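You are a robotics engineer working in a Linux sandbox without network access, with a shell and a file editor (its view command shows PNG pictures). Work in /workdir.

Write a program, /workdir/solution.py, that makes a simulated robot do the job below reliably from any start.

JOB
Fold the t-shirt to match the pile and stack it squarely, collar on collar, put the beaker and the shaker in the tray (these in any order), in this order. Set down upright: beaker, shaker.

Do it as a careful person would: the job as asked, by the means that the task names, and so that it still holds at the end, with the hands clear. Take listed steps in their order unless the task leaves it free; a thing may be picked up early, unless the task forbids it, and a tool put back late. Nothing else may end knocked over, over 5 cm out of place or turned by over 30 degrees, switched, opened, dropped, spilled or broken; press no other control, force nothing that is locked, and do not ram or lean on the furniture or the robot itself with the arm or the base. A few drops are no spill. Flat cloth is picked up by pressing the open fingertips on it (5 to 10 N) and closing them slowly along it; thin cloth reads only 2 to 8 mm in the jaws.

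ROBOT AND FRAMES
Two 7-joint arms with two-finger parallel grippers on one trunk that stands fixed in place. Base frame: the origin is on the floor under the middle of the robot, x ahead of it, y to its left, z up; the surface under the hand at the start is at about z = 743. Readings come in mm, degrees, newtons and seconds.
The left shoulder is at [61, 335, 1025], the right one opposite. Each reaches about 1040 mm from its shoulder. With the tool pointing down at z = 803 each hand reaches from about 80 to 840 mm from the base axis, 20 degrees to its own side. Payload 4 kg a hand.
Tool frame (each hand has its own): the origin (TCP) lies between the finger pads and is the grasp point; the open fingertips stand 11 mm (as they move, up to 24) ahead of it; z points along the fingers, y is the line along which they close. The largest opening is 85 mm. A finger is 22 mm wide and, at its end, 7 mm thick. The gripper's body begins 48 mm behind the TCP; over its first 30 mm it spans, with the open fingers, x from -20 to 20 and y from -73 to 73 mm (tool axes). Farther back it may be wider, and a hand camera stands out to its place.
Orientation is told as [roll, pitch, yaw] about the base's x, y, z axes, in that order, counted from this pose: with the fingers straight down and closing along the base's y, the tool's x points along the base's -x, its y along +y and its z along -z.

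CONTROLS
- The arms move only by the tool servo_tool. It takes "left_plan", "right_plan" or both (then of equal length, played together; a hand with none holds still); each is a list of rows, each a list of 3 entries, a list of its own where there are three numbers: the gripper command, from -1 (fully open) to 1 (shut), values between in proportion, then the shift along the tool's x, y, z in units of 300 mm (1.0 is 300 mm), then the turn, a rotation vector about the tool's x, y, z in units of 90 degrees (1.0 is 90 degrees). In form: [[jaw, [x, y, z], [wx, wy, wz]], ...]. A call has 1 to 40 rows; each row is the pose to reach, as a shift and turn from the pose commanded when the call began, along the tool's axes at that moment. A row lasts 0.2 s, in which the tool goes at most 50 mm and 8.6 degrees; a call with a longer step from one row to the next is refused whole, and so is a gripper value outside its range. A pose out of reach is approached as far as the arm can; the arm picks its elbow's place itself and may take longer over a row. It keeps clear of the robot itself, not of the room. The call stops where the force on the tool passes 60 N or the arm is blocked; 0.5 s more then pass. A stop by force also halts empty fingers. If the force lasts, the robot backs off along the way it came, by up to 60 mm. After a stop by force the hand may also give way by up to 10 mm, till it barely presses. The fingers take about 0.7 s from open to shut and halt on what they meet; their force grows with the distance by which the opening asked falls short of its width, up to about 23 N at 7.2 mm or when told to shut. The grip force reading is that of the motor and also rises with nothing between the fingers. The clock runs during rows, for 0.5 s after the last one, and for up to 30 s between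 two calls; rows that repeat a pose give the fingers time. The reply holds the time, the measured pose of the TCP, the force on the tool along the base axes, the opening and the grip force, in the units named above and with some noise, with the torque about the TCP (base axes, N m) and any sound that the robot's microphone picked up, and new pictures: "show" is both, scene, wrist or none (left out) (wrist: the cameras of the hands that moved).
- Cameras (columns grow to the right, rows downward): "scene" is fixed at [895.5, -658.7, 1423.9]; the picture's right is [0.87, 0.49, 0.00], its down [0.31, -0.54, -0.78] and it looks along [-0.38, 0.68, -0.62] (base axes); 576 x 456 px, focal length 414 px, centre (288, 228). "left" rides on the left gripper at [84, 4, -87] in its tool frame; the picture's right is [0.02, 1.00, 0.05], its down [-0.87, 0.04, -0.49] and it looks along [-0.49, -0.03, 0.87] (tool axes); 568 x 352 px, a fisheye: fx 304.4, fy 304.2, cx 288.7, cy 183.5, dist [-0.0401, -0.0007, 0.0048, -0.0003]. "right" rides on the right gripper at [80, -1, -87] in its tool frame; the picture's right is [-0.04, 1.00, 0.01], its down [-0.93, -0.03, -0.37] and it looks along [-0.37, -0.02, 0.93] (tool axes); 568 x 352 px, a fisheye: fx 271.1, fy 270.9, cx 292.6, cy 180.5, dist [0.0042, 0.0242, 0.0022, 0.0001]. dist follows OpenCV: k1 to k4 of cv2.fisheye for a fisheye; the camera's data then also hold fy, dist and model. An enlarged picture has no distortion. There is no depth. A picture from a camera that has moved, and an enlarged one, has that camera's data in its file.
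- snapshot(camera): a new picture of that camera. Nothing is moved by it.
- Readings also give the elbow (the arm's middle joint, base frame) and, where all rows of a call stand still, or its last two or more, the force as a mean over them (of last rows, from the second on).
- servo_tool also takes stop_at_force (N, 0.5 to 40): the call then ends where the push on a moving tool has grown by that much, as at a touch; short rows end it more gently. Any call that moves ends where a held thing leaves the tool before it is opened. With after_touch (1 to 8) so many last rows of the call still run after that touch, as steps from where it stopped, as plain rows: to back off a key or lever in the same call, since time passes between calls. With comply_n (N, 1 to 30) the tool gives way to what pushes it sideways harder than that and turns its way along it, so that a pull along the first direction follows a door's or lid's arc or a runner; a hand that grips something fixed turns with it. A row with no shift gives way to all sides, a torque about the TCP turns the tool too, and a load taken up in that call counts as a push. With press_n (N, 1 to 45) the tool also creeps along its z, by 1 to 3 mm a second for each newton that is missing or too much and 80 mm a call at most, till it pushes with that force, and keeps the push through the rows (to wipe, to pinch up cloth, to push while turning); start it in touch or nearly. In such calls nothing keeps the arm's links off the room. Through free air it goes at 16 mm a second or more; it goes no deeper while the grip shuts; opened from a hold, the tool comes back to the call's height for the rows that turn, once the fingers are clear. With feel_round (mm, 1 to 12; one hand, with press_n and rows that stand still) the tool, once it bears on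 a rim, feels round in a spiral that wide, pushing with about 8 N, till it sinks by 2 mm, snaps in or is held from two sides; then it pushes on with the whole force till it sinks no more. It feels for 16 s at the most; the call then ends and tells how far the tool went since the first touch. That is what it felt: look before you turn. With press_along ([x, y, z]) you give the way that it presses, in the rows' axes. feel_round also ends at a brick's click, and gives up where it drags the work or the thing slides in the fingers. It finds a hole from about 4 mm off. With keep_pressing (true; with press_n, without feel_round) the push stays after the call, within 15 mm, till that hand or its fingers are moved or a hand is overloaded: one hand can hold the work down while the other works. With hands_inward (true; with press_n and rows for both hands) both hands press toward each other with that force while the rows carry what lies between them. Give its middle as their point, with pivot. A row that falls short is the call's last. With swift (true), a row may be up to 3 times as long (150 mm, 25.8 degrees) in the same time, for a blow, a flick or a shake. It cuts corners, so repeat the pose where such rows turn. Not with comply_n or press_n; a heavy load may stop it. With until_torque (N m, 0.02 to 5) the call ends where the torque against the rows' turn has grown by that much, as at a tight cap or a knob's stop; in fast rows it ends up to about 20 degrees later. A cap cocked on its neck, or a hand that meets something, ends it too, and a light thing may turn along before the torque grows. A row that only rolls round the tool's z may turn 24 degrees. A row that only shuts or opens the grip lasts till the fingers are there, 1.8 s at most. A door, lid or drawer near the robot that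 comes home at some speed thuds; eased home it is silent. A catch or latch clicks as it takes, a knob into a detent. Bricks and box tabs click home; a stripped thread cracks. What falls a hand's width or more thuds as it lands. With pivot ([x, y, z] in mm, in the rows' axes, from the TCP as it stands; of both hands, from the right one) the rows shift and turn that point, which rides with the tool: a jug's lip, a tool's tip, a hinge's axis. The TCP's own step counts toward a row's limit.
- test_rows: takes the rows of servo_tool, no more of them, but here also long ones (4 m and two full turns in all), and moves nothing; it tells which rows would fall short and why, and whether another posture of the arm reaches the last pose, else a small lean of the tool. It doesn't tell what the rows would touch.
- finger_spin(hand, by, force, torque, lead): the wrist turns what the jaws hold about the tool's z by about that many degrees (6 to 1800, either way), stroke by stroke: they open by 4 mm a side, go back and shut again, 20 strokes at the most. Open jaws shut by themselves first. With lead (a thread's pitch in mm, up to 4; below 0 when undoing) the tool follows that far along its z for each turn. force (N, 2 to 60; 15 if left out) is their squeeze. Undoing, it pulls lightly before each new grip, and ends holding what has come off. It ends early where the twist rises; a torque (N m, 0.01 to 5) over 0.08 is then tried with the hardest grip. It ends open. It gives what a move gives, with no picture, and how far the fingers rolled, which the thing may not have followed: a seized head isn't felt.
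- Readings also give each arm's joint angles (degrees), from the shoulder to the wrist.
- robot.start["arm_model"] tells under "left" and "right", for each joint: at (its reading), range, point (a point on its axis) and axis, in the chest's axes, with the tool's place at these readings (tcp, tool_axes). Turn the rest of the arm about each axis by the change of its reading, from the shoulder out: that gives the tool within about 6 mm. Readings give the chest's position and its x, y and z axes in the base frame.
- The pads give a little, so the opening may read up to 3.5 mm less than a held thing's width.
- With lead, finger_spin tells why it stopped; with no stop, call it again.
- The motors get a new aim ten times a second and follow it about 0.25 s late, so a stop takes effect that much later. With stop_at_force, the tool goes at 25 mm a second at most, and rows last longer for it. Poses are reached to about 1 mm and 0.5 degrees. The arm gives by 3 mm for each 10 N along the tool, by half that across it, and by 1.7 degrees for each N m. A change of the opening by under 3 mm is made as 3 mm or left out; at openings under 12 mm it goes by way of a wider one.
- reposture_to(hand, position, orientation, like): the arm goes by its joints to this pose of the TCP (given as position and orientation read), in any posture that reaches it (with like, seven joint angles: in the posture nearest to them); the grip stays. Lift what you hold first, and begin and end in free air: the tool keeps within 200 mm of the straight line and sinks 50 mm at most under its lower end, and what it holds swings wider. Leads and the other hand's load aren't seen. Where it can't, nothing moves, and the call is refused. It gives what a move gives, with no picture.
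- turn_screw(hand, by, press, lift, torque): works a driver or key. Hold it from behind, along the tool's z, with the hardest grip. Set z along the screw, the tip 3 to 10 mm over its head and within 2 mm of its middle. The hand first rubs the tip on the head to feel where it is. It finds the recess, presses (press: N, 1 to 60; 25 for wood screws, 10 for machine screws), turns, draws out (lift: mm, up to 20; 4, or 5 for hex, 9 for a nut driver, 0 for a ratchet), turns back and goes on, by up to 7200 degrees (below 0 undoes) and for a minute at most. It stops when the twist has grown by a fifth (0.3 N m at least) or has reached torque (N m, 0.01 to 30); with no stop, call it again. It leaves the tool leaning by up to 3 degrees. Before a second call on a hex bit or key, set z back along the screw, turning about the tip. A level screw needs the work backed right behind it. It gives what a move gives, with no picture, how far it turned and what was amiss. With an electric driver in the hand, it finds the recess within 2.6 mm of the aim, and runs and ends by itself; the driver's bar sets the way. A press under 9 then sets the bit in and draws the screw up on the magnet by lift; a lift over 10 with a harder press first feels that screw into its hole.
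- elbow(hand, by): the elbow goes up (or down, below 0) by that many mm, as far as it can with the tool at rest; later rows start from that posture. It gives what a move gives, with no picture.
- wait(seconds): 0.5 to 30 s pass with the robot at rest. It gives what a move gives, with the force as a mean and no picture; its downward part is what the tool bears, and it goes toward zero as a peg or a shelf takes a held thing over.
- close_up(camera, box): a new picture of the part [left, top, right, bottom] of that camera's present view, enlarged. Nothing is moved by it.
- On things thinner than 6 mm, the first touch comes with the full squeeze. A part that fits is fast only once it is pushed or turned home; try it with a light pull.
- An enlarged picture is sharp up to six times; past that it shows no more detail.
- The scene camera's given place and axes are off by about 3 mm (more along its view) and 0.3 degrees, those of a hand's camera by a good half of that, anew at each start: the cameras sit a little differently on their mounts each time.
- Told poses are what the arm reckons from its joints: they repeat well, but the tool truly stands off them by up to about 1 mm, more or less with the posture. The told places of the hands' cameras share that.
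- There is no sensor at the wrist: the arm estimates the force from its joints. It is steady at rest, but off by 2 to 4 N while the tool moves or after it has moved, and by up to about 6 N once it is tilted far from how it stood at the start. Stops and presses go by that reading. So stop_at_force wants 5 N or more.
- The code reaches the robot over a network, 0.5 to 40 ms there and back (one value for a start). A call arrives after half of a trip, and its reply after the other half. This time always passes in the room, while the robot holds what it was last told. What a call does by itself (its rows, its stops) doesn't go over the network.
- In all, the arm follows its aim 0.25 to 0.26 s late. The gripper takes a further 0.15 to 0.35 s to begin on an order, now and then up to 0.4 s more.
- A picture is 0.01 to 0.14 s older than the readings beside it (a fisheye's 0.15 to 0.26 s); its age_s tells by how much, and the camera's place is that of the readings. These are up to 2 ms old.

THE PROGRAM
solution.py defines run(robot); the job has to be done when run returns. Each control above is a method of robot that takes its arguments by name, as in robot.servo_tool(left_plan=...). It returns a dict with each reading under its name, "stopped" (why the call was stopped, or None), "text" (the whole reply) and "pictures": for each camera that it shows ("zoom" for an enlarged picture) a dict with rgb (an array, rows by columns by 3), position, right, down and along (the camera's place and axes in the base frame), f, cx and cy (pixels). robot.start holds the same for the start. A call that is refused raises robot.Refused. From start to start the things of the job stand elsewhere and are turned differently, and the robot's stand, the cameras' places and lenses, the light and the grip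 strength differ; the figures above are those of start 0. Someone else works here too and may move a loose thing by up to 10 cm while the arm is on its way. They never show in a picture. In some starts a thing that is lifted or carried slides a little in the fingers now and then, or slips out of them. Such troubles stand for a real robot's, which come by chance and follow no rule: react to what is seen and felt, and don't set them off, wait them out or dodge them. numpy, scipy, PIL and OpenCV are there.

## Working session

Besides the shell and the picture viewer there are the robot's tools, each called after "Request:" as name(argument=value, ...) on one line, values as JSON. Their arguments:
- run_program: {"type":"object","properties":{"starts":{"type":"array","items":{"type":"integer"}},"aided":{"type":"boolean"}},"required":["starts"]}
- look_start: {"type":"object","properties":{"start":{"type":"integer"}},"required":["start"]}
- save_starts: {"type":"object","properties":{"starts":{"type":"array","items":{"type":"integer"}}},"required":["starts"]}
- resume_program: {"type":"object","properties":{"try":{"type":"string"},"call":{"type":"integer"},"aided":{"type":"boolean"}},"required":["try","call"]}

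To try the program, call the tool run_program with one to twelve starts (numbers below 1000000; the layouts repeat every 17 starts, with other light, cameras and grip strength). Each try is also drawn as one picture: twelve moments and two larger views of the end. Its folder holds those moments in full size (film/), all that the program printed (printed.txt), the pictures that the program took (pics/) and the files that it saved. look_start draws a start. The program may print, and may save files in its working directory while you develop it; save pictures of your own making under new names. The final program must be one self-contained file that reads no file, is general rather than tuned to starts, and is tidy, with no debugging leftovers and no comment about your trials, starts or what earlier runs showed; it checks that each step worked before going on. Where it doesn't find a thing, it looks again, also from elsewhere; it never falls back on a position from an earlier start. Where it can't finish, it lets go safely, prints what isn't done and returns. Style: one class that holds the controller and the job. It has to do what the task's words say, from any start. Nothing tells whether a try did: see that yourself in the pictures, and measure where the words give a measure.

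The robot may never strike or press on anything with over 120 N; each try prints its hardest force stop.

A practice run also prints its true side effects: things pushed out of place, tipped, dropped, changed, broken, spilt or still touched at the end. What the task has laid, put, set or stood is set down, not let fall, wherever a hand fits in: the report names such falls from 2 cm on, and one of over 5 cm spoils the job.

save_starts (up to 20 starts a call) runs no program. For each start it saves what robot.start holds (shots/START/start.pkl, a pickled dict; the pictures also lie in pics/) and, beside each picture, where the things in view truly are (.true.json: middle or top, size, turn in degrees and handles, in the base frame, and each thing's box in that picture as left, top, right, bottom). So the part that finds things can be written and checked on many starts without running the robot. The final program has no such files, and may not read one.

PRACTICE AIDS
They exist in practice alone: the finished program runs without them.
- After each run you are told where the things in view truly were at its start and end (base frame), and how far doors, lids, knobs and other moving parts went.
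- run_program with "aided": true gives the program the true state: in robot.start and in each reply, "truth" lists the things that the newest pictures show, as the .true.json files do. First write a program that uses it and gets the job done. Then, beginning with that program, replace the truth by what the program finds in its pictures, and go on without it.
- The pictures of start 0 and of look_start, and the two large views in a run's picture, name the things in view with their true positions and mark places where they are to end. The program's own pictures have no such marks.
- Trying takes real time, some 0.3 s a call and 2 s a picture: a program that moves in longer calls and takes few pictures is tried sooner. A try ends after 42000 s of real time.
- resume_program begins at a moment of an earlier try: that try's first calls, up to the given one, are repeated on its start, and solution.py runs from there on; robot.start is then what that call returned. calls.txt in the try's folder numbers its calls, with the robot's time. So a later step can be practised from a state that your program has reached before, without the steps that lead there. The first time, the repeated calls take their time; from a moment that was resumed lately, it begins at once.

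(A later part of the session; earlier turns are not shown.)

```bash
cd /workdir && cat src/15_shape.py src/30_survey.py
```

```text
def resample(corners, step):
    """Evenly spaced points along a line through corners; further columns are carried along."""
    corners = np.asarray(corners, float)
    gone = np.r_[0, np.cumsum(np.linalg.norm(np.diff(corners[:, :3], axis=0), axis=1))]
    stops = np.linspace(0, gone[-1], int(np.ceil(gone[-1] / step)) + 1)
    return np.stack([np.interp(stops, gone, column) for column in corners.T], -1)


def subdivided(corners, step):
    """The corners of a line with points between them, at most a step apart; further columns are carried along."""
    legs = (np.linspace(a, b, int(distance(a[:3], b[:3]) // step) + 2)[1:] for a, b in zip(corners, corners[1:]))
    return np.vstack([corners[0], *legs])


def ring(corners, step):
    """Evenly spaced points round a polygon, counter-clockwise, and their outward normals."""
    if cv2.contourArea(np.float32(corners), True) < 0:
        corners = corners[::-1]
    points = resample(np.vstack([corners, corners[:1]]), step)[:-1]
    tangents = np.roll(points, -1, 0) - np.roll(points, 1, 0)
    return points, tangents[:, ::-1] * [1, -1] / np.linalg.norm(tangents, axis=1, keepdims=True)


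def turned(points, angle):
    return np.asarray(points, float) @ np.array([heading(angle), heading(angle + 90)])


def mirrored(points, origin, normal):
    return points - 2 * ((points - origin) @ normal)[..., None] * normal


EDGE, EDGE_NORMALS = ring(np.vstack([HALF_SHIRT, HALF_SHIRT[-2:0:-1] * [1, -1]]), 8)
FABRIC = np.array([(x, y) for x in range(6, 500, 12) for y in range(-294, 300, 12)
                   if cv2.pointPolygonTest(np.float32(EDGE), (x, y), False) > 0], float)
ON_CHEST = np.linalg.norm(FABRIC - CHEST, axis=1) < 40
ON_NECK = np.linalg.norm(EDGE, axis=1) < 90


def shirt_guesses(border, normals):
    """Places and turns of a flat shirt whose edge runs along much of a border."""
    guesses, centre = [], border.mean(0)
    for angle in range(0, 360, 4):
        own, seen = np.nonzero(turned(EDGE_NORMALS, angle) @ normals.T > 0.96)
        votes = border[seen] - turned(EDGE, angle)[own] - centre
        counts = ndimage.gaussian_filter(np.histogram2d(*votes.T, 100, [[-500, 500]] * 2)[0], 0.9)
        for peak in np.argwhere((counts == ndimage.maximum_filter(counts, 7)) & (counts > 0.7 * counts.max())):
            guesses.append((counts[tuple(peak)], centre + 10 * peak - 495, float(angle)))
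    return [guess[1:] for guess in sorted(guesses, key=lambda guess: -guess[0])[:50]]


def settle_guess(tree, normals, neck, angle):
    """Shift and turn a flat shirt till its edge lies best on the border near it."""
    for gate in (20, 16, 12, 10, 8, 8):
        arms, own = turned(EDGE, angle), turned(EDGE_NORMALS, angle)
        apart, nearest = tree.query(neck + arms)
        near = (apart < gate) & ((own * normals[nearest]).sum(1) > 0.8)
        slopes = np.c_[own, (arms[:, 0] * own[:, 1] - arms[:, 1] * own[:, 0]) / 200][near]
        misses = ((tree.data[nearest] - neck - arms) * own).sum(1)[near]
        step = np.linalg.solve(slopes.T @ slopes + np.eye(3), slopes.T @ misses)
        neck, angle = neck + step[:2], angle + np.degrees(step[2] / 200)
    return neck, angle


def match_shirt(mask):
    """Explain a patch of cloth as a flat shirt with up to two flaps folded over.

    Gives the neck's place, the bearing from there to the hem, where the points of EDGE and FABRIC
    lie and how often they are turned over, and of each point of EDGE its normal and whether it shows.
    """
    border, normals = ring(outline(mask), 6)
    tree, outside = cKDTree(border), clearance_map(mask)
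    cloth = to_points(5 * np.argwhere(mask[::5, ::5]))
    corners = cv2.approxPolyDP(cv2.convexHull(np.float32(border)), 8, True)[:, 0]
    creases = [(a, -unit(left_of(b - a))) for a, b in zip(corners, np.roll(corners, -1, 0))
               if distance(a, b) > 60]
    matches = []
    for guess in shirt_guesses(border, normals):
        neck, angle = settle_guess(tree, normals, *guess)
        points = neck + turned(np.vstack([EDGE, EDGE + EDGE_NORMALS, FABRIC]), angle)
        folds = np.zeros(len(points), int)
        for _ in range(2):
            flaps = [(points - origin) @ normal > 0 for origin, normal in creases]
            tries = [np.where(flap[:, None], mirrored(points, *crease), points)
                     for flap, crease in zip(flaps, creases)]
            astray = [np.mean(sample(outside, layout) > 10) for layout in tries]
            if min(astray, default=1) < np.mean(sample(outside, points) > 10) - 0.015:
                points, folds = tries[np.argmin(astray)], folds + flaps[np.argmin(astray)]
        edge, beside, fabric = np.split(points, [len(EDGE), 2 * len(EDGE)])
        apart, nearest = tree.query(edge)
        shows = (apart < 9) & (((beside - edge) * normals[nearest]).sum(1) > 0.7)
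        wrong = np.mean(sample(outside, fabric) > 10) + np.mean(cKDTree(fabric).query(cloth)[0] > 16)
        matches.append({"score": len(set(nearest[shows])) / len(EDGE) - wrong, "neck": neck, "angle": angle,
                        "edge": edge, "shows": shows, "fabric": fabric,
                        "normals": beside - edge, "folds": folds[len(EDGE):]})
    return max(matches, key=lambda match: match["score"])


def edge_point(shirt, match, wish):
    """Where a point of the flat shirt's edge lies, found along the outline from a part that was recognised.

    Gives its index in EDGE, its place and the outward normal there, or None if it does not lie free.
    """
    key = int(np.linalg.norm(EDGE - wish, axis=1).argmin())
    firm = np.all([np.roll(match["shows"], shift) for shift in range(-2, 3)], axis=0)
    steps = np.where(firm, wrap(key - np.arange(len(EDGE)), len(EDGE)), np.inf)
    anchor = np.abs(steps).argmin()
    if match["score"] < 0.23 or abs(steps[anchor]) > 24:
        return None
    side = (-1) ** match["folds"][anchor]
    turn = bearing(match["normals"][anchor]) - side * bearing(EDGE_NORMALS[anchor])
    offset, facing = turned(np.array([EDGE[key] - EDGE[anchor], EDGE_NORMALS[key]]) * [1, side], turn)
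    border, normals = ring(ndimage.gaussian_filter1d(shirt["outline"], 1.5, axis=0, mode="wrap"), 8)
    index = np.linalg.norm(border - match["edge"][anchor], axis=1).argmin()
    near = (index + int(steps[anchor]) * side + np.arange(-2, 3)) % len(border)
    place, normal = border[near[2]], normals[near].mean(0)
    stacked = FABRIC[np.linalg.norm(match["fabric"] - place, axis=1) < 26]
    if (distance(place, match["edge"][anchor] + offset) > 60 or normal @ facing < 0.7
            or (np.linalg.norm(stacked - EDGE[key], axis=1) > 110).any()):
        return None
    return key, place, unit(normal)


def squared(mask, angle):
    """The rectangle of a folded shirt that lies about along a bearing, fitted to its two sides."""
    cells = to_points(np.argwhere(mask))
    for _ in range(3):
        x, y = turned(cells, -angle).T
        inner = np.abs(x - x.mean()) < 0.36 * np.ptp(x)
        angle += np.degrees(np.polyfit(x[inner], y[inner], 1)[0])
    x, y = turned(cells, -angle).T
    return {"centre": turned([(x.max() + x.min()) / 2, y.mean()], angle), "axis": heading(angle), "mask": mask,
            "length": np.ptp(x), "width": np.ptp(y), "fill": len(x) * CELL ** 2 / np.ptp(x) / np.ptp(y)}


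    # ------------------------------------------------------------------ looking

    def look(self, hand, around=None, radius=0.0, level=0.0):
        """A view of the table by a hand's camera; enlarged if a place and its radius are given."""
        if not self.settled:
            self.rest()
        if around is None:
            picture = self.robot.snapshot(camera=hand)["pictures"][hand]
        else:
            ring = [[*(around + radius * heading(a)), self.table_z] for a in range(0, 360, 30)]
            camera = self.hand_camera(hand)
            columns, rows = project(camera, np.array(ring))
            height, width = camera["rgb"].shape[:2]
            left, right = np.clip([columns.min(), columns.max()], [40, 100], [width - 100, width - 40])
            top, bottom = np.clip([rows.min(), rows.max()], [0, 60], [height - 60, height])
            box = [int(left), int(top), int(right), int(bottom)]
            picture = self.robot.close_up(camera=hand, box=box)["pictures"]["zoom"]
        tcp, axes = self.measured_frame(hand)
        hidden = np.zeros(picture["rgb"].shape[:2], np.uint8)
        for box in gripper_boxes(self.gap(hand)):
            pixels = np.stack(project(picture, tcp + box @ axes.T), -1)
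            cv2.fillConvexPoly(hidden, cv2.convexHull(np.clip(pixels, -9999, 9999).astype(np.int32)), 1)
        hidden = cv2.dilate(hidden, np.ones((int(picture["f"] / 22),) * 2, np.uint8))
        return sort_colours(table_view(picture, self.table_z + level, hidden), self.table)

    def hand_camera(self, hand):
        """The data of a hand's camera at the hand's present pose."""
        tcp, axes = self.measured_frame(hand)
        camera = dict(self.robot.start["pictures"][hand])
        camera.update({key: axes @ vector for key, vector in self.mount[hand].items()})
        camera["position"] += tcp
        return camera

    def on_table(self, points):
        """Distance beyond the table's near edge and place along it, growing to the left."""
        return (np.asarray(points)[..., :2] - self.origin) @ np.array([self.ahead, self.along]).T

    def spot(self, beyond, along):
        return self.origin + beyond * self.ahead + along * self.along

    def survey(self):
        """Find the table, its height and the things on it."""
        for hand in HANDS:
            self.reposture(hand, changed(self.home(hand), up=-60))
        self.go_home(*HANDS)
        views = [self.look(hand) for hand in HANDS]
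        self.find_table(views)
        self.feel_table(views)
        self.go_home(*HANDS)
        self.find_table([self.look(hand) for hand in HANDS])
        self.take_stock()
        self.pile_height = self.feel(middle(self.places["pile"]), 75) - self.table_z
        self.find_pile()

    def find_table(self, views):
        """Fit the near edge and the ends of the table top."""
        left = GRID[..., 1] > 0
        bright = np.where(left, *[view["seen"] & (view["rgb"][..., 0] > 0.55) for view in views])
        parts = blobs(morph(bright, cv2.MORPH_OPEN, 8), 1e5)
        if not parts:
            raise Trouble("the table was not found")
        top = max(parts, key=lambda part: (part & self.table).sum())
        columns = np.flatnonzero(top.any(0))
        edge = to_points(np.stack([top[:, columns].argmax(0), columns], -1))
        fits = []
        for angle in np.arange(-30, 30, 0.25):
            offsets = np.sort(edge @ heading(angle))
            counts = np.searchsorted(offsets, offsets + 8) - np.arange(len(offsets))
            fits.append((counts.max(), angle, offsets[counts.argmax()] + 4))
        _, angle, offset = max(fits)
        self.ahead = heading(angle)
        self.along = left_of(self.ahead)
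        self.origin = np.array([offset / self.ahead[0], 0.0])
        beyond, along = np.moveaxis(self.on_table(GRID), -1, 0)
        self.ends = np.percentile(along[blobs(top & (beyond < 560), 0)[0]], [0.1, 99.9])
        self.table = (beyond > 0) & (beyond < DEPTH + 100) & (along > self.ends[0]) & (along < self.ends[1])

    def feel(self, place, height):
        """Lower the right fingertips from a height onto a place; returns where they touch."""
        above = self.within_reach("right", pose(place, self.table_z + height, self.azimuth("right", place)))
        self.travel(right=above)
        self.rest()
        if not self.move(right=changed(above, up=-65), speed=12, stop_at_force=7):
            raise Trouble("no surface was felt")
        return self.at["right"][Z]

    def feel_table(self, views):
        """Touch a bare place of the table to learn its height."""
        room = clearance_map(~(self.table & views[0]["pale"] & views[1]["pale"]))
        room[np.linalg.norm(GRID - self.shoulder["right"][:2], axis=-1) > 690] = 0
        self.table_z = self.feel(to_points(np.unravel_index(room.argmax(), MAP_SHAPE)), 30)

    def take_stock(self):
        """Find the shirt, the pile, the tray and the two cups from above, from several places if need be."""
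        sights = {}
        for shift in (0, 150 * self.ahead - 120 * self.along, 150 * self.ahead + 120 * self.along):
            self.go_home(*HANDS, shift=shift)
            for hand in HANDS:
                view = self.look(hand)
                for name, part in self.things_in(view).items():
                    sights.setdefault(name, []).append((view, part))
            by_the_tray = {name for name, place in self.cups.items()
                           if sample(clearance_map(self.places["tray"]), place) < 60}
            missing = {"pile", "tray", *CUPS} - set(sights) - by_the_tray
            if not missing:
                break
        else:
            raise Trouble("not found: " + ", ".join(sorted(missing)))
        self.places = {}
        for name, seen in sights.items():
            if name in CUPS:
                view, part = max(seen, key=lambda sight: sight[1].sum())
                self.cups[name] = raised(view, middle(part), self.table_z, 25)
            else:
                self.places[name] = min(seen, key=lambda sight: distance(sight[0]["eye"][:2], middle(sight[1])))[1]

    def things_in(self, view):
        """The largest patch of each kind of thing in a view."""
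        cloth = filled(morph(view["cloth"] & self.table, cv2.MORPH_CLOSE, 4))
        bare = ~cloth & (clearance_map(~self.table) > 14)
        if self.pile and cloth[self.pile["mask"]].mean() > 0.9:
            shade = sample(self.pile["mask"], raised(view, GRID, self.table_z, 1.7 * self.pile_height))
            apart = cloth & (clearance_map(hull(shade | self.pile["mask"])) > 12)
            found = [("pile", self.pile["mask"])] + [("shirt", part) for part in blobs(apart, 8000)]
        else:
            found = [("pile" if self.is_pile(view, part) else "shirt", part) for part in blobs(cloth, 8000)]
        for part in blobs(filled(morph(view["brown"] & bare, cv2.MORPH_CLOSE, 8)), 150):
            found.append(("tray" if rectangle(outline(part))[3] > 72 else "shaker", part))
        found += [("beaker", part) for part in blobs(filled(morph(view["beaker"] & bare, cv2.MORPH_CLOSE, 8)), 400)]
        return dict(found[::-1])

    def is_pile(self, view, part):
        """The pile is the cloth that lies squarely with its print up, near where it was seen before."""
        if self.pile and distance(middle(part), self.pile["centre"]) > 170:
            return False
        _, _, length, width = rectangle(outline(part))
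        printed = morph(hull(part), cv2.MORPH_ERODE, 35) & view["seen"] & ~view["cloth"]
        return hull(part).sum() * CELL ** 2 > 0.82 * length * width and printed.sum() > 0.04 * part.sum()

    def overhead(self, hand, place, height):
        """A pose from which a hand's camera sees a place of the table from above."""
        for drop in np.arange(0, height - 100, 30):
            for lean in (25, 35, 45, 55):
                for turn in (bearing(self.ahead), self.azimuth(hand, place)):
                    at = pose(place, self.table_z + height - drop, turn, lean, gap=OPEN)
                    at[:2] -= (tool_axes(at) @ (self.mount[hand]["position"] - [0, 0, TIP]))[:2]
                    at[:2] -= heading(turn) * (height - drop) * np.tan(np.radians(max(lean - 35, 0)))
                    if self.ease(hand, at) > 2:
                        return at
        raise Trouble(f"the {hand} camera cannot look down on {np.rint(place)}")

    def see_folded(self, place, level, angle=None):
        """The rectangle and the print of folded shirts near a place, seen from straight above.

        Its axis points to the collar: about along the bearing given, or else away from the print.
        """
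        for _ in range(2):
            self.travel(right=self.overhead("right", place, 300))
            view = self.look("right", place, 230, level)
            parts = blobs(filled(morph(view["cloth"], cv2.MORPH_OPEN, 4)), 15000)
            if not parts:
                raise Trouble("the folded shirts were not found")
            part = min(parts, key=lambda part: distance(middle(part), place))
            place, before = middle(part), place
            if distance(place, before) < 40:
                break
        marks = blobs(morph(morph(hull(part), cv2.MORPH_ERODE, 26) & ~view["cloth"], cv2.MORPH_OPEN, 8), 800)
        if not marks:
            raise Trouble("the print does not show on top")
        if angle is None:
            centre, axis, _, _ = rectangle(outline(part))
            angle = bearing(axis * np.sign((centre - middle(marks[0])) @ axis))
        folded = squared(part | morph(hull(part), cv2.MORPH_ERODE, 8), angle)
        mark = turned(raised(view, to_points(np.argwhere(marks[0])), self.table_z + level, 20), -angle)
        return {**folded, "print": turned([mark[:, 0].max(), mark[:, 1].mean()], angle), "view": view}

    def find_pile(self):
        self.pile = self.see_folded(middle(self.places["pile"]), 0.4 * self.pile_height)
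        self.places["pile"] = self.pile["mask"]

    def find_tray(self):
        """The tray's centre, long axis, length and width, seen from close above."""
        guess = middle(self.places["tray"])
        self.travel(right=self.overhead("right", guess, 260))
        view = self.look("right", guess, 220)
        for part in blobs(filled(morph(view["brown"] & self.table, cv2.MORPH_CLOSE, 8)), 4000):
            tray = rectangle(raised(view, outline(part), self.table_z, 14))
            if tray[3] > 72:
                self.places["tray"] = part
                return tray
        raise Trouble("the tray was not found")
```

```bash
cd /workdir && cat src/40_cups.py
```

```text
    # ------------------------------------------------------------------ beaker and shaker

    def cup_height(self, name):
        return CUPS[name] * self.radii[name]

    def measure_cup(self, view, name):
        """Axis and radius of a standing cup in a slanting view: the beaker by its rim, the shaker by its foot."""
        mask = view["beaker" if name == "beaker" else "brown"] & self.table & ~self.places["pile"]
        parts = [part for part in blobs(filled(morph(mask, cv2.MORPH_CLOSE, 8)), 500)
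                 if name == "beaker" or (part & self.places["tray"]).sum() < 0.5 * part.sum()]
        if not parts:
            return None
        part = min(parts, key=lambda part: distance(middle(part), self.cups[name]))
        rays = outline(part) - view["eye"][:2]
        toward = unit(rays.mean(0))
        angles = np.arctan2(rays @ left_of(toward), rays @ toward)
        if np.ptp(angles) > 1.2:
            return None
        spread = np.sin(np.ptp(angles) / 2)
        toward = heading(bearing(toward) + np.degrees(angles.max() + angles.min()) / 2)
        if name == "beaker":
            far, eye_height = (rays @ toward).max(), view["eye"][2] - self.table_z
            away = far / (1 + spread + CUPS[name] * spread * far / eye_height)
            return view["eye"][:2] + away * toward, away * spread
        away = ((rays @ toward).min() - CELL) / (1 - spread)
        return view["eye"][:2] + away * toward, away * spread + 0.75 * CELL

    def cup_top(self, hand, name):
        """Where the round top of a standing cup shows under the hand, near its known place; or None."""
        view = self.look(hand, self.cups[name], 120)
        eye = view["eye"]
        scale = 1 / (1 - self.cup_height(name) / (eye[2] - self.table_z))
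        expected = eye[:2] + scale * (self.cups[name] - eye[:2])
        slopes = np.stack(np.gradient(np.log(cv2.GaussianBlur(view["rgb"], (0, 0), 0.8)), axis=(0, 1)), -1)
        spokes = np.array([heading(angle) for angle in range(0, 360, 10)])
        shifts = np.mgrid[-50:51:2, -50:51:2].reshape(2, -1).T
        fits = []
        for size in scale * self.radii[name] * np.arange(0.85, 1.15, 0.03):
            edges = np.abs((sample(slopes, expected + shifts[:, None] + size * spokes) * spokes[:, None]).sum(-1))
            scores = np.minimum(edges.max(-1) / 0.06, 1).mean(1)
            fits.append((scores.max(), scores.argmax()))
        score, best = max(fits)
        return self.cups[name] + shifts[best] / scale if score > 0.55 else None

    def sight_cup(self, hand, name):
        """Measure a cup from close by, from a side where nothing stands before it, or else from above."""
        place = self.cups[name]
        room = clearance_map(self.tall_things(name))
        sides = []
        for angle in range(0, 360, 30):
            try:
                at = self.overhead(hand, place + 190 * heading(angle), 170)
            except Trouble:
                continue
            if -0.75 - (at[LEAN] - 25) / 30 < heading(angle) @ heading(at[TURN]) < 0.15:
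                sides.append((min(sample(room, place + 60 * heading(angle)), 60) - at[LEAN] / 5, at))
        for _, at in sorted(sides, key=lambda side: -side[0])[:3]:
            self.travel(**{hand: at})
            cup = self.measure_cup(self.look(hand, place, 170), name)
            if cup and 20 < cup[1] < 36:
                self.cups[name], self.radii[name] = cup
                return
        self.find_cup_top(hand, name)

    def find_cup_top(self, hand, name):
        self.travel(**{hand: self.overhead(hand, self.cups[name], 170)})
        place = self.cup_top(hand, name)
        if place is None:
            raise Trouble(f"the {name} was not found standing")
        self.cups[name] = place

    def see_lying(self, hand, name):
        """The bearing from foot to top of a cup that lies on its side; None if it does not.

        The beaker's top is the end with the sharp corners, the shaker's the one with the shiny cap.
        """
        radius = self.radii[name]
        for _ in range(2):
            self.travel(**{hand: self.overhead(hand, self.cups[name], 200)})
            view = self.look(hand, self.cups[name], 130, radius)
            mask = view[name] | (view["brown"] & (clearance_map(self.places["tray"]) > 16) & (name == "shaker"))
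            mask = morph(mask & self.table & ~self.tall_things(name), cv2.MORPH_CLOSE, 12)
            parts = blobs(morph(mask, cv2.MORPH_OPEN, 12), 1.8 * radius ** 2)
            if not parts:
                return None
            body = hull(mask & morph(parts[0], cv2.MORPH_DILATE, 10))
            centre = self.cups[name] = middle(body)
        border = outline(body) - centre

        def extent(angle):
            return (border @ heading(angle)).max()

        def streaks(angle):
            band = np.dstack(np.mgrid[5:12:2, -0.8 * radius:0.8 * radius:2]) + [extent(angle), 0]
            return np.ptp(sample(view["rgb"][..., 1], centre + turned(band, angle)).mean(0))

        if name == "beaker":
            top = max(range(0, 360, 3), key=lambda angle: extent(angle + 45) + extent(angle - 45) - extent(angle) / 2)
        else:
            top = max(bearing(rectangle(border)[1]) + np.arange(0, 360, 90), key=streaks)
        self.cups[name] = centre + (LYING_SHARE * self.cup_height(name) - extent(top + 180)) * heading(top)
        return top

    def tall_things(self, apart_from):
        """A map of what a low hand must keep off."""
        mask = self.places["pile"] | self.places.get("shirt", False)
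        for name, place in self.cups.items():
            if name != apart_from:
                mask = mask | (np.linalg.norm(GRID - place, axis=-1) < 32)
        return mask

    def cup_holds(self, hand, point, rotations, room):
        """Poses with a point between the pads, one for each rotation of the hand, and their merits."""
        poses = np.zeros((len(rotations), 7))
        poses[:, TURN:GAP], poses[:, GAP] = rotations.as_euler("ZYX", degrees=True) * [1, -1, 1], OPEN
        off_line = wrap(poses[:, TURN] - self.azimuth(hand, point))
        poses[:, TURN], axes = self.azimuth(hand, point) + off_line, tool_axes(poses)
        poses[:, :3] = point + PAD * axes[..., 2]
        fingers = point + box_corners((-14, 14), (-68, -45, 45, 68), (0,)) @ axes.transpose(0, 2, 1)
        balls, ease = self.arm_balls(hand, poses), self.ease(hand, poses)
        heights = balls[..., 2] - ARM_RADII - self.table_z
        space = np.c_[sample(room, fingers), np.maximum(sample(room, balls) - ARM_RADII + 25, heights - 60)].min(1)
        merits = (np.minimum(space, 35) + np.minimum(ease, 8) - np.abs(off_line) / 15
                  - np.abs(poses[:, LEAN]) / 4 - np.abs(poses[:, ROLL]))
        return poses, np.where((ease > 0) & (space > 4) & (heights.min(1) > 4) & (poses[:, LEAN] > -42), merits, -np.inf)

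    def low_route(self, hand, start, goal, room):
        """Corners of a way across the table that keeps off tall things and within reach."""
        step = 5
        points, space = GRID[::step, ::step], room[::step, ::step]
        reach = np.linalg.norm(points - self.shoulder[hand][:2], axis=-1)
        limit = max(700, *(distance(end, self.shoulder[hand][:2]) for end in (start, goal)))
        inside = clearance_map(~self.table)[::step, ::step]
        cost = (1 + (np.maximum(95 - space, 0) / 14) ** 3 + np.maximum(reach - limit, 0) / 4
                + np.maximum(60 - inside, 0)).ravel()
        index = np.arange(cost.size).reshape(space.shape)
        pairs = [(index[1:], index[:-1]), (index[:, 1:], index[:, :-1]),
                 (index[1:, 1:], index[:-1, :-1]), (index[1:, :-1], index[:-1, 1:])]
        a, b = (np.concatenate([pair[k].ravel() for pair in pairs]) for k in (0, 1))
        points = points.reshape(-1, 2)
        weights = (cost[a] + cost[b]) * np.linalg.norm(points[a] - points[b], axis=1)
        first, node = (np.linalg.norm(points - end, axis=1).argmin() for end in (start, goal))
        _, before = dijkstra(coo_matrix((weights, (a, b)), (cost.size,) * 2), directed=False,
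                             indices=first, return_predecessors=True)
        route = [goal]
        while node != first:
            node = before[node]
            route.append(points[node])
        return cv2.approxPolyDP(np.float32([start, *route[::-1]]), 10, False)[:, 0]

    def plan_carry(self, hand, name, goal, holds=UPRIGHT_HOLDS, changes=SPINS, heights=None):
        """Poses that take a cup low over the table to a goal and whether that way is free; None if this hand cannot.

        The hand begins in one of the rotations given as holds, and undergoes one of the changes on its
        way. The heights are those of the gripped point at the start and at the goal.
        """
        room = clearance_map(self.tall_things(name))
        route = self.low_route(hand, self.cups[name], goal, np.minimum(room, clearance_map(self.places["tray"]) + 45))
        route = np.vstack([resample(route, 22), goal])
        heights = heights or [GRIP_SHARE * self.cup_height(name)] * 2
        route = np.c_[route, self.table_z + np.linspace(*heights, len(route))]
        shares = np.clip(np.linspace(-0.3, 1.3, len(route)), 0, 1)[:, None]
        (firsts, merits), best, best_merit = self.cup_holds(hand, route[0], holds, room), None, -np.inf
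        for index in np.flatnonzero(np.isfinite(merits)):
            lasts, gains = self.cup_holds(hand, route[-1], changes * holds[index], room)
            gains -= np.abs(lasts[:, TURN] - firsts[index, TURN]) / 20
            for end in np.argsort(-gains)[:3]:
                path = firsts[index] + shares * (lasts[end] - firsts[index])
                path[:, :3] = route + PAD * tool_axes(path)[..., 2]
                if merits[index] + gains[end] > best_merit and self.ease(hand, path).min() > -2:
                    best, best_merit = (path, sample(room, route).min() > 30), merits[index] + gains[end]
        return best

    def grip_cup(self, hand, name, grip):
        """Come down on a cup from above it and close the fingers; tells whether they hold it."""
        self.move(speed=25, stop_at_force=9, **{hand: grip})
        if self.at[hand][Z] > grip[Z] + 10:
            return False
        self.move(**{hand: [changed(self.at[hand], gap=gap) for gap in np.linspace(OPEN, 2 * self.radii[name] - 12, 7)]})
        self.set_gap(0, hand)
        if self.gap(hand) < 35:
            self.set_gap(OPEN, hand)
        return self.holds(hand)

    def put_cup(self, hand, name, path, free):
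        """Carry the gripped cup along a path, lower it till it touches and let go."""
        width, floor, hover = self.gap(hand), path[-1][Z], changed(path[-1], gap=0, up=CUP_LIFT)
        lifted = [changed(at, gap=0, up=CUP_LIFT if free else 125) for at in path]
        for speed, part in ((60, lifted[:1]), (100, [*lifted[1:], hover])):
            if self.gap(hand) > width - 15:
                self.move(speed=speed, **{hand: part})
        self.rest()
        held, arrived = self.gap(hand) > width - 15, self.arrived(hand, hover)
        self.cups[name] = (self.at[hand][:3] - PAD * tool_axes(self.at[hand])[:, 2])[:2]
        if held and sample(self.places["tray"], path[[0, -1]]).tolist() == [False, True] and not self.tray_below(hand):
            self.put_cup(hand, name, path[::-1], free)
            raise Trouble("the tray has been moved")
        if held:
            self.move(speed=12, stop_at_force=6, **{hand: changed(self.at[hand], z=floor - 12)})
            self.move(**{hand: [changed(self.at[hand], gap=gap) for gap in np.linspace(width - 4, min(width + 20, OPEN), 5)]})
            self.rest()
        self.move(speed=100, **{hand: [changed(self.at[hand], up=50), self.above(hand, self.at[hand], 150)]})
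        if not (held and arrived):
            raise Trouble(f"the {name} did not get to its place")

    def tray_below(self, hand):
        """Whether the tray's rim still shows where it was seen, around the cups that hide parts of it."""
        view = self.look(hand, middle(self.places["tray"]), 130)
        rim = outline(self.places["tray"])
        for place, height in product(self.cups.values(), range(0, 130, 20)):
            rim = rim[np.linalg.norm(raised(view, rim, self.table_z, height) - place, axis=-1) > 36]
        misses = sample(clearance_map(view["brown"]), rim[sample(view["seen"], rim)]) > 9
        return misses.sum() <= 0.3 * len(misses)

    def carry_cup(self, hand, name, goal):
        """Pick up a standing cup and stand it at the goal; False if this hand cannot."""
        for attempt in range(4):
            before = self.cups[name]
            self.sight_cup(hand, name)
            plan = self.plan_carry(hand, name, goal)
            if plan is None:
                return False
            self.travel(**{hand: self.above(hand, plan[0][0], 105)})
            top = self.cup_top(hand, name)
            if top is None or distance(top, self.cups[name]) > 10:
                if attempt == 0 or distance(before, self.cups[name]) > 8:
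                    continue
            if self.grip_cup(hand, name, plan[0][0]):
                self.put_cup(hand, name, *plan)
                return True
        raise Trouble(f"the {name} could not be gripped")

    def plan_righting(self, name, top):
        """A hand and its carry that stand a lying cup up, or else lay it where that can be done."""
        radius = self.radii[name]
        upright = SPINS * Rotation.from_rotvec([*(88 * heading(top - 90)), 0], degrees=True)
        for (stand, askew), hand in product(((True, [0]), (False, [0]), (False, [-25, 25])), HANDS):
            goal = self.free_place(name, self.cups[name], [hand], reach=600)
            angles = product(top + np.add.outer([0, 180], askew).ravel(), range(-20, 21, 10), range(-55, 36, 15))
            holds = Rotation.from_euler("ZXY", list(angles), degrees=True)
            if stand:
                plan = self.plan_carry(hand, name, goal, holds, upright, (radius, LYING_SHARE * self.cup_height(name)))
            else:
                across = spins(self.azimuth(hand, goal) - top + np.array([90, -90]))
                plan = self.plan_carry(hand, name, goal, holds, across, (radius, radius))
            if plan:
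                return hand, plan
        raise Trouble(f"the {name} lies where no hand can stand it up")

    def stand_up(self, name):
        """If a cup lies on its side, stand it up again."""
        for _ in range(6):
            hand = min(HANDS, key=lambda hand: distance(self.cups[name], self.shoulder[hand][:2]))
            self.go_home(OTHER[hand])
            top = self.see_lying(hand, name)
            if top is None:
                return
            hand, (path, free) = self.plan_righting(name, top)
            self.go_home(OTHER[hand])
            self.approach(hand, path[0])
            self.travel(**{hand: self.above(hand, path[0], 85)})
            if self.grip_cup(hand, name, path[0]):
                self.put_cup(hand, name, path, free)
        raise Trouble(f"the {name} would not stand")

    def free_place(self, name, wish, hands, reach=830, allowed=True):
        """The clear place nearest to a wished one that these hands reach."""
        room = clearance_map(self.tall_things(name) | self.places["tray"])
        cost = np.linalg.norm(GRID - wish, axis=-1) + 6 * np.maximum(90 - room, 0)
        for hand in hands:
            cost += 4 * np.maximum(np.linalg.norm(GRID - self.shoulder[hand][:2], axis=-1) - reach, 0)
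        cost[~(allowed & (clearance_map(~self.table) > 75) & (room > 50))] = np.inf
        return to_points(np.unravel_index(cost.argmin(), MAP_SHAPE))

    def bring_cup(self, name, goal):
        """Stand a cup at a goal on the right, if need be passing it from hand to hand by way of the table."""
        self.go_home("left")
        if self.plan_carry("right", name, goal) and self.carry_cup("right", name, goal):
            return
        self.go_home("right")
        wish = self.spot(220, self.on_table(self.pile["centre"])[1] + 280)
        passed = self.carry_cup("left", name, self.free_place(name, wish, HANDS))
        self.go_home("left")
        if not (passed and self.carry_cup("right", name, goal)):
            raise Trouble(f"no hand can carry the {name}")

    def clear_the_table(self):
        """Stand the cups beyond the tray, where the shirt cannot sweep them over."""
        for _ in range(7):
            beyond, along = self.on_table(middle(self.places["tray"]))
            in_the_way = [name for name in CUPS if self.on_table(self.cups[name])[1] > self.lane()[0] - 45]
            if not in_the_way:
                return
            name = min(in_the_way, key=lambda name: self.on_table(self.cups[name])[1])
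            wish = self.spot(beyond + 130, along + 145 - 125 * len(in_the_way))
            aside = self.on_table(GRID)[..., 1] < self.lane()[0] - 85
            self.bring_cup(name, self.free_place(name, wish, ["right"], allowed=aside))
            self.take_stock()
        raise Trouble("the cups could not be moved out of the shirt's way")

    def fill_tray(self):
        """Stand the beaker and the shaker side by side in the tray."""
        for _ in range(5):
            centre, axis, length, width = self.find_tray()
            outside = [name for name in CUPS if (np.abs(turned(self.cups[name] - centre, -bearing(axis)))
                                                 > np.array([length, width]) / 2 - self.radii[name] + 3).any()]
            if not outside:
                return
            name = min(outside, key=lambda name: distance(self.cups[name], centre))
            other = self.cups["shaker" if name == "beaker" else "beaker"]
            ends = [centre + side * (length / 4 - 3) * axis for side in (1, -1)]
            self.bring_cup(name, max(ends, key=lambda end: distance(end, other)))
            self.stand_up(name)
            self.find_cup_top("right", name)
        raise Trouble("the cups would not stand in the tray")
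```

```bash
cd /workdir && cat src/50_cloth.py src/55_spread.py; cat dbg.py; cat t6.py
```

```text
    # ------------------------------------------------------------------ handling cloth

    def see_shirt(self, around, radius=350.0, hands=HANDS):
        """The shirt's patch on the table, from above."""
        for _ in range(3):
            self.travel(**{hand: self.overhead(hand, around + 150 * SIDE[hand] * self.along - 60 * self.ahead, 400)
                           for hand in hands})
            views = [self.look(hand, around, radius, level=3) for hand in hands]
            seen = np.any([view["seen"] for view in views], axis=0)
            cloth = seen & np.all([view["cloth"] | ~view["seen"] for view in views], axis=0)
            cloth &= ~morph(self.pile["mask"], cv2.MORPH_DILATE, 12) & (self.on_table(GRID)[..., 1] < self.ends[1])
            parts = blobs(filled(morph(morph(cloth, cv2.MORPH_OPEN, 2), cv2.MORPH_CLOSE, 4)), 12000)
            if parts:
                self.places["shirt"], around = parts[0], middle(parts[0])
                if len(hands) == 1 or seen[morph(parts[0], cv2.MORPH_DILATE, 6)].all():
                    break
            radius += 100
        if not parts:
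            raise Trouble("the shirt was not found")
        return {"mask": parts[0], "outline": outline(parts[0]), "views": views,
                "printed": morph(hull(parts[0]), cv2.MORPH_ERODE, 6) & ~cloth}

    def lane(self):
        """Where the free part of the table begins and ends, along the table."""
        return self.on_table(GRID[self.places["pile"] | self.places["tray"]])[:, 1].max() + 20, self.ends[1]

    def margin(self):
        """How far from the table's edge the shirt is laid, so that the arms have room at its near end."""
        return max(28, 335 - self.spot(0, 100)[0])

    def pinch(self, gap, **poses):
        """Press the open fingertips on the cloth and close them; tells whether every hand got hold."""
        for hand in sorted(poses, key=lambda hand: -poses[hand][X]):
            self.approach(hand, poses[hand])
        self.travel(60, **{hand: self.above(hand, changed(at, gap=gap, up=60), 0) for hand, at in poses.items()})
        for gap, push in ((gap, 8), (gap + 14, 11)):
            empty = {hand: changed(at, gap=gap, up=7) for hand, at in poses.items() if not self.holds(hand)}
            if empty:
                self.move(speed=110, **{hand: [changed(at, up=25)] * (0 if self.at[hand][GAP] else 4) + [at]
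                                        for hand, at in empty.items()})
                down = -unit(sum(tool_axes(at)[2] for at in empty.values()))
                self.play({hand: [changed(self.at[hand], gap=gap * share) for share in (1, 1, 1, 1, 0.5, 0)]
                           for hand in empty}, press_n=push, press_along=down.tolist())
            for hand in empty:
                self.at[hand][Z] -= 0.65 * push  # the arm's give
        return self.holds(*poses)

    def holds(self, *hands):
        return all(self.at[hand][GAP] == 0 and self.gap(hand) > 0.5 for hand in hands)

    def let_go(self, rise=2.0, **strokes):
        """Open the fingers and stroke off over the edge that they held, in an arch that high, which lays it flat.

        They open in two stages as they set off, so that the rear finger keeps the edge from falling back.
        """
        self.set_gap(22, *strokes)
        paths = {}
        for hand, stroke in strokes.items():
            first, *arch, high = (self.reaching(hand, changed(self.at[hand], self.at[hand][:2] + share * stroke, up=up, gap=45))
                                  for share, up in ((0.2, rise), (0.6, rise), (1, rise / 2), (1, rise + 55)))
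            paths[hand] = [changed(first, gap=22), first, *arch, self.above(hand, high, 0)]
        self.move(speed=150, **paths)

    def reaching(self, hand, at):
        """The pose with its fingers tipped away from the shoulder as far as the arm's stretch demands."""
        way = heading(self.azimuth(hand, at) - at[TURN])
        for _ in range(10):
            if self.joints_for(hand, at)[1] < 12:
                at = at + [0, 0, 1.4 * abs(way[1]), 0, *(3 * way), 0]
        return at

    def follow(self, poses):
        """Lead the hands that hold the cloth through their poses; bring it back if it slips or catches."""
        done, last = 0, min(len(path) for path in poses.values()) - 1
        for skip in range(1, 4):
            stopped = self.move(740, 125, **{hand: path[min(done + skip, last):] for hand, path in poses.items()})
            misses = sum(np.linalg.norm(path[:, :3] - self.at[hand][:3], axis=1) for hand, path in poses.items())
            if misses[-1] < 25:
                return
            done += misses[done:].argmin()
            if stopped or not self.holds(*poses):
                break
        self.move(740, 125, **{hand: [changed(at, up=10) for at in path[done::-1]] for hand, path in poses.items()})
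        self.let_go(**dict.fromkeys(poses, 0))
        raise Trouble("the cloth slipped or caught")

    def carry_cloth(self, poses, stroke, gap=PINCH, rise=2.0, spread=0.0):
        """Pinch the cloth at the first poses, lead it through the others and stroke off, onward and apart."""
        if poses is None:
            raise Trouble("the hands cannot make that move with the cloth")
        if not self.pinch(gap, **{hand: path[0] for hand, path in poses.items()}):
            self.let_go(**dict.fromkeys(poses, 0))
            raise Trouble("the fingers missed the cloth")
        self.follow(poses)
        between = np.mean([path[-1, :2] for path in poses.values()], axis=0)
        self.let_go(rise, **{hand: stroke + spread * unit(path[-1, :2] - between) for hand, path in poses.items()})

    def swings(self, grips, facings, stations, final_facings, level=0.0):
        """Choices for carrying two places of an edge through stations of middle, height, bearing and width.

        The facings are the edge's outward normals at those places, at the start and at the end.
        """
        line = bearing(grips[0] - grips[1]), distance(*grips)
        stations = [(np.mean(grips, axis=0), level + up, *line) for up in (0, 30)] + stations
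        keys, choices = np.array([[*place, *rest] for place, *rest in stations]), []
        for order in permutations(HANDS):
            angles = wrap(keys[:, 3] - 90 * SIDE[order[0]])
            if np.abs(angles).max() > 120:
                continue
            rows, choice = subdivided(np.c_[keys[:, :3], angles, keys[:, 4]], 45), {}
            arm, progress = heading(rows[:, 3] + 90).T * rows[:, 4:] / 2, np.linspace(0, 1, len(rows))
            for hand, *ends in zip(order, facings, final_facings):
                slants = np.array([bearing(facing) for facing in ends]) - angles[[0, -1]]
                side = np.sign(np.prod(np.cos(np.radians(slants))))
                choice[hand] = np.c_[rows[:, :2] + SIDE[hand] * arm, rows[:, 2],
                                     rows[:, 3] + 90 + np.interp(progress, [0.1, 0.7], wrap(slants, 180)),
                                     np.interp(progress, [0.1, 0.9], [1, side])]
            choices.append(choice)
        return choices

    # ------------------------------------------------------------------ spreading the shirt

    def spread(self):
        """Work the shirt till it lies flat on its front, with its collar toward the robot.

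        The last lay is one by the shoulders, as only that draws out both layers of the hem.
        """
        around, held, lays = middle(self.places["shirt"]), [], []
        for _ in range(18):
            shirt = self.see_shirt(around)
            match = match_shirt(shirt["mask"])
            if lays[-1:] != ["hem"] and self.lies_ready(shirt, match, len(lays)):
                return shirt, match
            try:
                around = self.lay_flat(shirt, match, lays)
                if around is None:
                    around, held = self.draw_out(shirt, match, held)
            except Trouble as trouble:
                self.report(trouble)
                around = middle(shirt["mask"])
        raise Trouble("the shirt would not lie flat")

    def lies_ready(self, shirt, match, lays):
        """Whether the shirt lies on its front in the place for folding; each lay so far allows its sleeves more."""
        neck, angle = match["neck"], match["angle"]
        missing = sample(clearance_map(shirt["mask"]), neck + turned(EDGE, angle))
        extra = cKDTree(np.vstack([EDGE, FABRIC])).query(turned(shirt["outline"] - neck, -angle))[0]
        allowed = np.interp(np.abs(EDGE[:, 1]), (80, 150, 200), (16, 20 + 2 * lays, min(30 + 8 * lays, 62)))
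        return ((missing < allowed).all() and extra.max() < 24 + 2 * lays and not self.face_up(shirt, match)
                and abs(wrap(angle - bearing(self.ahead))) < 14
                and 2 < self.on_table(shirt["outline"])[:, 0].min() < self.margin() + 57)

    def face_up(self, shirt, match):
        """Whether the print shows where the chest lies."""
        return sample(shirt["printed"], match["fabric"][ON_CHEST]).mean() > 0.28

    def free_point(self, shirt, match, wishes, side):
        """The first of several points of the shirt's edge, on one side, that lies free on the table, or None."""
        points = (edge_point(shirt, match, np.multiply(wish, (1, side))) for wish in wishes)
        return next((point for point in points if point and sample(clearance_map(~self.table), point[1]) > 8), None)

    def lay_flat(self, shirt, match, lays):
        """Lift the shirt by its shoulders or its hem and lay it out; adds that to the lays and returns where, or None.

        The hem is preferred while the neck is turned over, and after two lays by the shoulders. If the arms
        cannot bring the shirt onto its front at once, it is laid another way for a second go.
        """
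        down = (-1) ** (round(match["folds"][len(EDGE):][ON_CHEST].mean()) + self.face_up(shirt, match))
        holds = [("shoulders", np.outer([1, 0.85, 0.7], self.SHOULDER), -15, 65),
                 ("hem", HEM - [(0, 30), (0, 55)], 35, 25)]
        if match["shows"][ON_NECK].mean() < 0.4 and lays[-2:] != ["hem"] * 2 or lays[-2:] == ["shoulders"] * 2:
            holds.reverse()
        for name, wishes, onward, apart in holds:
            points = [self.free_point(shirt, match, wishes, side) for side in (1, -1)]
            if None in points:
                continue
            for turn, mirror in ((0, down), (90, down), (90, -down), (0, -down), (180, down), (180, -down)):
                poses, around, trail = self.plan_lay(match, points, bearing(self.ahead) + turn, mirror)
                if poses:
                    lays.append(name)
                    self.carry_cloth(poses, -onward * trail, spread=apart)
                    return around
        return None

    def plan_lay(self, match, points, angle, mirror):
        """Poses that lift the shirt by two points of its edge and lay it with its hem toward a bearing.

        Also gives the shirt's new middle and the way that it trails from the hands.
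        """
        keys, places, normals = map(np.array, zip(*points))
        flat = turned(np.vstack([EDGE[keys] - (BITE + PINCH / 2) * EDGE_NORMALS[keys], EDGE]) * [1, mirror], angle)
        beyond, along = self.on_table(flat).T
        flat += (self.margin() - beyond.min()) * self.ahead
        flat += max(self.lane()[0] + 20 - along.min(), -along.mean()) * self.along
        end, line = flat[:2].mean(0), flat[0] - flat[1]
        trail = unit(left_of(line)) * np.sign((flat.mean(0) - end) @ left_of(line))
        length, width = ((flat - end) @ trail).max(), np.linalg.norm(line) - 2
        start = end + (length + 50) * trail
        stations = [((match["fabric"].mean(0) + start) / 2, 0.75 * length, bearing(places[0] - places[1]), width),
                    (start, length + 40, bearing(line), width), (end, 6, bearing(line), width)]
        facings = turned(EDGE_NORMALS[keys] * [1, mirror], angle)
        return self.steer_hands(self.swings(places - BITE * normals, normals, stations, facings)), flat.mean(0), trail

    def choose_tip(self, shirt, match, shunned):
        """A corner of the shirt that lies free, or else a tip of its outline away from the shunned places."""
        border = shirt["outline"][sample(clearance_map(~self.table), shirt["outline"]) > 12]
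        bulk = sample(cv2.GaussianBlur(np.float32(shirt["mask"]), (0, 0), 30 / CELL), border)
        merit = np.linalg.norm(border - middle(shirt["mask"]) + self.chance.normal(0, 15, 2), axis=1) - 600 * bulk
        for place in shunned:
            merit -= 300 * (np.linalg.norm(border - place, axis=1) < 150)
        for wish in (CUFF - 12, HEM - (0, 16)):
            for corner in filter(None, (self.free_point(shirt, match, [wish], side) for side in (1, -1))):
                merit += 600 * (np.linalg.norm(border - corner[1], axis=1) < 25)
        return border[merit.argmax()]

    def bite_at(self, shirt, tip):
        """Where to pinch a tip of the outline, and the bearing of the edge there."""
        inward = unit(middle(shirt["mask"] & (np.linalg.norm(GRID - tip, axis=-1) < 35)) - tip)
        return tip + 1.4 * BITE * inward, bearing(inward) + 90

    def draw_out(self, shirt, match, shunned):
        """Hang the shirt from a tip and trail it along the table, which brings out its farthest corner.

        Returns where it then lies, and places not to hang it from next: they may hold two layers together.
        """
        first, last = self.lane()
        end = min(last - 70, max(first + 60, -230) + 720)
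        start, end = self.spot(200, max(first + 60, end - 720)), self.spot(200, end)
        grip, edge = self.bite_at(shirt, self.choose_tip(shirt, match, shunned))
        across = edge + wrap(bearing(self.ahead) - edge, 180)
        path = resample([(*grip, 0, edge, 1), (*grip, 60, edge, 1), (*(middle(shirt["mask"]) + start) / 2, 450, across, 1),
                         (*start, 530, across, 1), (*end, 20, across, 1)], 45)
        self.go_home("right")
        poses = self.steer_hands([{"left": path}])
        if poses is None or not self.pinch(PINCH + 4, left=poses["left"][0]):
            self.let_go(left=0)
            return middle(shirt["mask"]), [grip]
        self.follow(poses)
        around = self.open_out(end)
        return around, [self.at[hand][:2] for hand in HANDS[:1 + len(shunned) % 2]]

    def open_out(self, held):
        """Take the trailing corner with the right hand too, stretch the shirt and lay it out; returns where."""
        shirt = self.see_shirt(held - 280 * self.along, hands=["right"])
        tail = shirt["outline"][np.linalg.norm(shirt["outline"] - held, axis=1).argmax()]
        grip, edge = self.bite_at(shirt, tail)
        poses = self.steer_hands([{"right": np.array([(*grip, up, edge, 1) for up in (0, 30, 60)])}])
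        if distance(grip, held) < 280 or not poses or not self.pinch(PINCH + 4, right=poses["right"][0]):
            self.let_go(left=50 * self.along, right=0)
            return middle(shirt["mask"])
        centre, width = max(self.lane()[0] + 330, 0), distance(grip, held) - 25

        def pair(beyond, height):
            return {hand: self.within_reach(hand, pose(self.spot(beyond, centre + SIDE[hand] * width / 2),
                                                       self.table_z + height, bearing(self.ahead), height / 12))
                    for hand in HANDS}

        self.move(spin=70, **{hand: [changed(self.at[hand], up=45), at] for hand, at in pair(300, 420).items()})
        slack_pull = self.force("right") - self.force("left")
        for _ in range(6):
            width += 20
            self.move(**pair(300, 420))
            pull = (self.force("right") - self.force("left") - slack_pull)[:2] @ self.along / 2
            if pull > 2.5 or width > distance(HEM, CUFF * (1, -1)) - 25 or not self.holds(*HANDS):
                break
        width -= 10
        stations = [pair(520, 400), pair(310, 205), pair(100, 7)]
        self.move(spin=70, **{hand: [station[hand] for station in stations] for hand in HANDS})
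        if not self.arrived("left", stations[-1]["left"]):
            self.move(**stations[-1])
        self.let_go(**{hand: 45 * SIDE[hand] * self.along for hand in HANDS})
        return self.spot(230, centre)



# ---------------------------------------------------------------- debug harness
import time as _time, pickle as _pickle, traceback as _tb, sys as _sys
np.set_printoptions(precision=1, suppress=True, linewidth=200)
_LOG = open('log.txt', 'w', buffering=1)
_T0 = _time.time()
def log(*a): print(*a, file=_LOG)
def I(v): return str(np.rint(np.asarray(v, float)).astype(int).tolist()).replace(' ', '')
class Spy:
    def __init__(s, robot):
        s.r = robot; s.start = robot.start; s.Refused = robot.Refused; s.n = 0; s.truth = {}; s.job = None
        s.take(robot.start); s.meta = []
    def take(s, r):
        for t in r.get('truth') or []:
            if t['name'] == 'tray' and 'top' not in t: continue
            if t['name'].startswith('folded') and t['name'] in s.truth and t['centre'][2] < s.truth[t['name']]['centre'][2] - 8: continue
            s.truth[t['name']] = t
    def __getattr__(s, name):
        def call(**kw):
            f = _sys._getframe(1); who = []
            while f and len(who) < 3:
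                if f.f_code.co_name not in ('play', 'move', 'wrapped') and not f.f_code.co_name.startswith('<'): who.append(f.f_code.co_name)
                f = f.f_back
            try: r = getattr(s.r, name)(**kw)
            except s.Refused as e:
                log('  REFUSED', name, who, str(e)[:300]); raise
            s.n += 1; s.take(r)
            o = f'#{s.n} {name[:5]} {"<".join(who)} w{_time.time()-_T0:.0f}'
            if 'left_position' in r:
                o += f' t{r["time"]}'
                old = s.job.reading; s.job.reading = r
                for h in HANDS:
                    if h + '_plan' in kw or kw.get('hand') == h or name == 'wait':
                        m = s.job.measured_pose(h)
                        o += f' {h[0].upper()}{I(m[:2])} h{m[2]-s.job.table_z:.1f} {I(m[3:6])} g{m[6]} F{s.job.force(h)} j{I(r[h+"_joint angles"])}'
                s.job.reading = old
                if r['stopped']: o += ' STOP ' + str(r['stopped'])[:200]
                for k in r:
                    if 'sound' in k or 'heard' in k: o += f' {k}:{r[k]}'
            log(o)
            sh = [t for t in r.get('truth') or [] if t['name'] == 'teal t-shirt']
            if r.get('pictures'):
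                s.meta.append(dict(n=s.n, who=who, camera=kw.get('camera'), at={h: s.job.at[h].copy() for h in HANDS}, z=s.job.table_z, shirt=sh[0] if sh else None))
                _pickle.dump(s.meta, open('meta.pkl', 'wb'))
            if sh:
                o = f'      shirt {I(sh[0]["own_corners"])} neck{I(sh[0]["neck"])} C{I(np.array(sh[0]["corners"])[:,:2])} top{sh[0]["top_z"]-s.job.table_z:.0f}'
                if o != s.__dict__.get('lastsh'): log(o)
                s.lastsh = o
            return r
        return call
def save_map(name, rgb, marks=(), lines=()):
    im = np.ascontiguousarray(np.clip(rgb * 200, 0, 255).astype(np.uint8))
    for k, L in enumerate(lines):
        cv2.polylines(im, [np.rint(to_cells(L)[:, ::-1]).astype(np.int32)], True, [(255, 0, 0), (0, 0, 255), (255, 0, 255)][k % 3], 1)
    for k, p in enumerate(marks):
        cv2.circle(im, tuple(int(c) for c in to_cells(p)[::-1]), 4, [(255, 0, 0), (255, 255, 0), (255, 0, 255), (0, 0, 255)][k % 4], -1)
    cv2.imwrite(name + '.jpg', im[::-1, ::-1, ::-1], [cv2.IMWRITE_JPEG_QUALITY, 93])
def run(robot):
    spy = Spy(robot); spy.resumed = None
    if robot.start.get('time', 1) != 0 or 'arm_model' not in robot.start:
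        st = dict(robot.wait(seconds=0.5)); spy.resumed = st['time']; log('RESUMED', st['time'])
        st['arm_model'] = _MODEL; st['pictures'] = {h: robot.snapshot(camera=h)['pictures'][h] for h in HANDS}
        spy.start = st
    job = Dev(spy); spy.job = job
    try: job.main()
    except Exception:
        log(_tb.format_exc()); print(_tb.format_exc()[-100:])
    log('END', f'w{_time.time()-_T0:.0f} cpu{_time.process_time():.0f}')
# dry run of the cloth steps in all layouts against a fake robot that is always where it is told
from off import *
import time
class R:
    Refused=Exception
r=R(); r.start=pickle.load(open('shots/3/start.pkl','rb'))
def poly(P): return cv2.fillPoly(np.zeros(MAP_SHAPE,np.uint8),[np.rint(to_cells(P)[:,::-1]).astype(np.int32)],1)>0
def I(v): return str(np.rint(np.asarray(v, float)).astype(int).tolist()).replace(' ', '')
class J(Job):
    SHOULDER=SHOULDER; SLACK=5; FLING=1; WIPE=9; STAIR=0; ACROSS=40; RISE=17; ONWARD=0; DEEP=40; DRAG=22; TILT=11
    def play(s,rows,**o):
        for h,p in rows.items():
            q=np.vstack([s.at[h],p]); assert np.linalg.norm(np.diff(q[:,:3],axis=0),axis=1).max()<(150 if o.get('swift') else 50)
            e=s.ease(h,np.array(p)).min()
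            if e<-3: print(' ease',h,round(e,1),sys._getframe(2).f_code.co_name,end='')
            s.at[h]=p[-1].copy()
    def reposture(s,h,g): s.at[h]=changed(g,gap=s.at[h][GAP]); return True
    def gap(s,h): return 3
    def report(s,t): print('TROUBLE',t,end='')
    def follow(s,P):
        print(' |',sys._getframe(2).f_code.co_name[-5:],*[h[0]+I(P[h][0,3:5])+I(P[h][-1,3:5]) for h in sorted(P)],f'r{s.room_above(P):.0f}',end=''); Job.follow(s,P)
    def see_shirt(s,*a,**k):
        m=seq.pop(0); s.places['shirt']=m
        return dict(mask=m,outline=outline(m),printed=m&False)
    def find_pile(s): pass
    def see_folded(s,*a): pass
    def lies_on_pile(s,f): return True
def layout(n):
    T={}
    for f in glob.glob(f'shots/{n}/pics/*.true.json'):
        for t in json.load(open(f))['things']: T[t['name']]=t
    p=T['folded teal t-shirt']; j=J(r); j.ahead=heading(p['yaw']+90); j.along=left_of(j.ahead); c=np.array(p['centre'][:2])
    j.origin=np.array([(c@j.ahead-135)/j.ahead[0],0]); j.ends=[-700,580]; j.table=j.on_table(GRID)[...,0]>0
    m=(np.abs(turned(GRID-c,-bearing(j.ahead)))<[114,95]).all(-1); j.places=dict(pile=m,tray=m,shirt=m); j.pile=dict(centre=c,axis=j.ahead,length=230,width=189,mask=m); j.pile_height=39
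    return j
if __name__=='__main__':
  for n in map(int,sys.argv[1:]):
    j=layout(n); a=bearing(j.ahead); neck=j.spot(j.margin()+5,max(j.lane()[0]+263,0)); print(n,end='')
    put=lambda P:poly(neck+turned(P,a))
    seq=[poly(j.spot(290,-180)+turned(EDGE,a+90)),put(EDGE),put(np.clip(EDGE,[0,-300],[500,95])),put(np.clip(EDGE,[0,-95],[500,95])),put(np.clip(EDGE,[0,-95],[224,95]))]
    t=time.time()
    try: j.fold_and_stack()
    except Trouble as e: print(e,end='')
    print(f' {time.time()-t:.0f}s')
```

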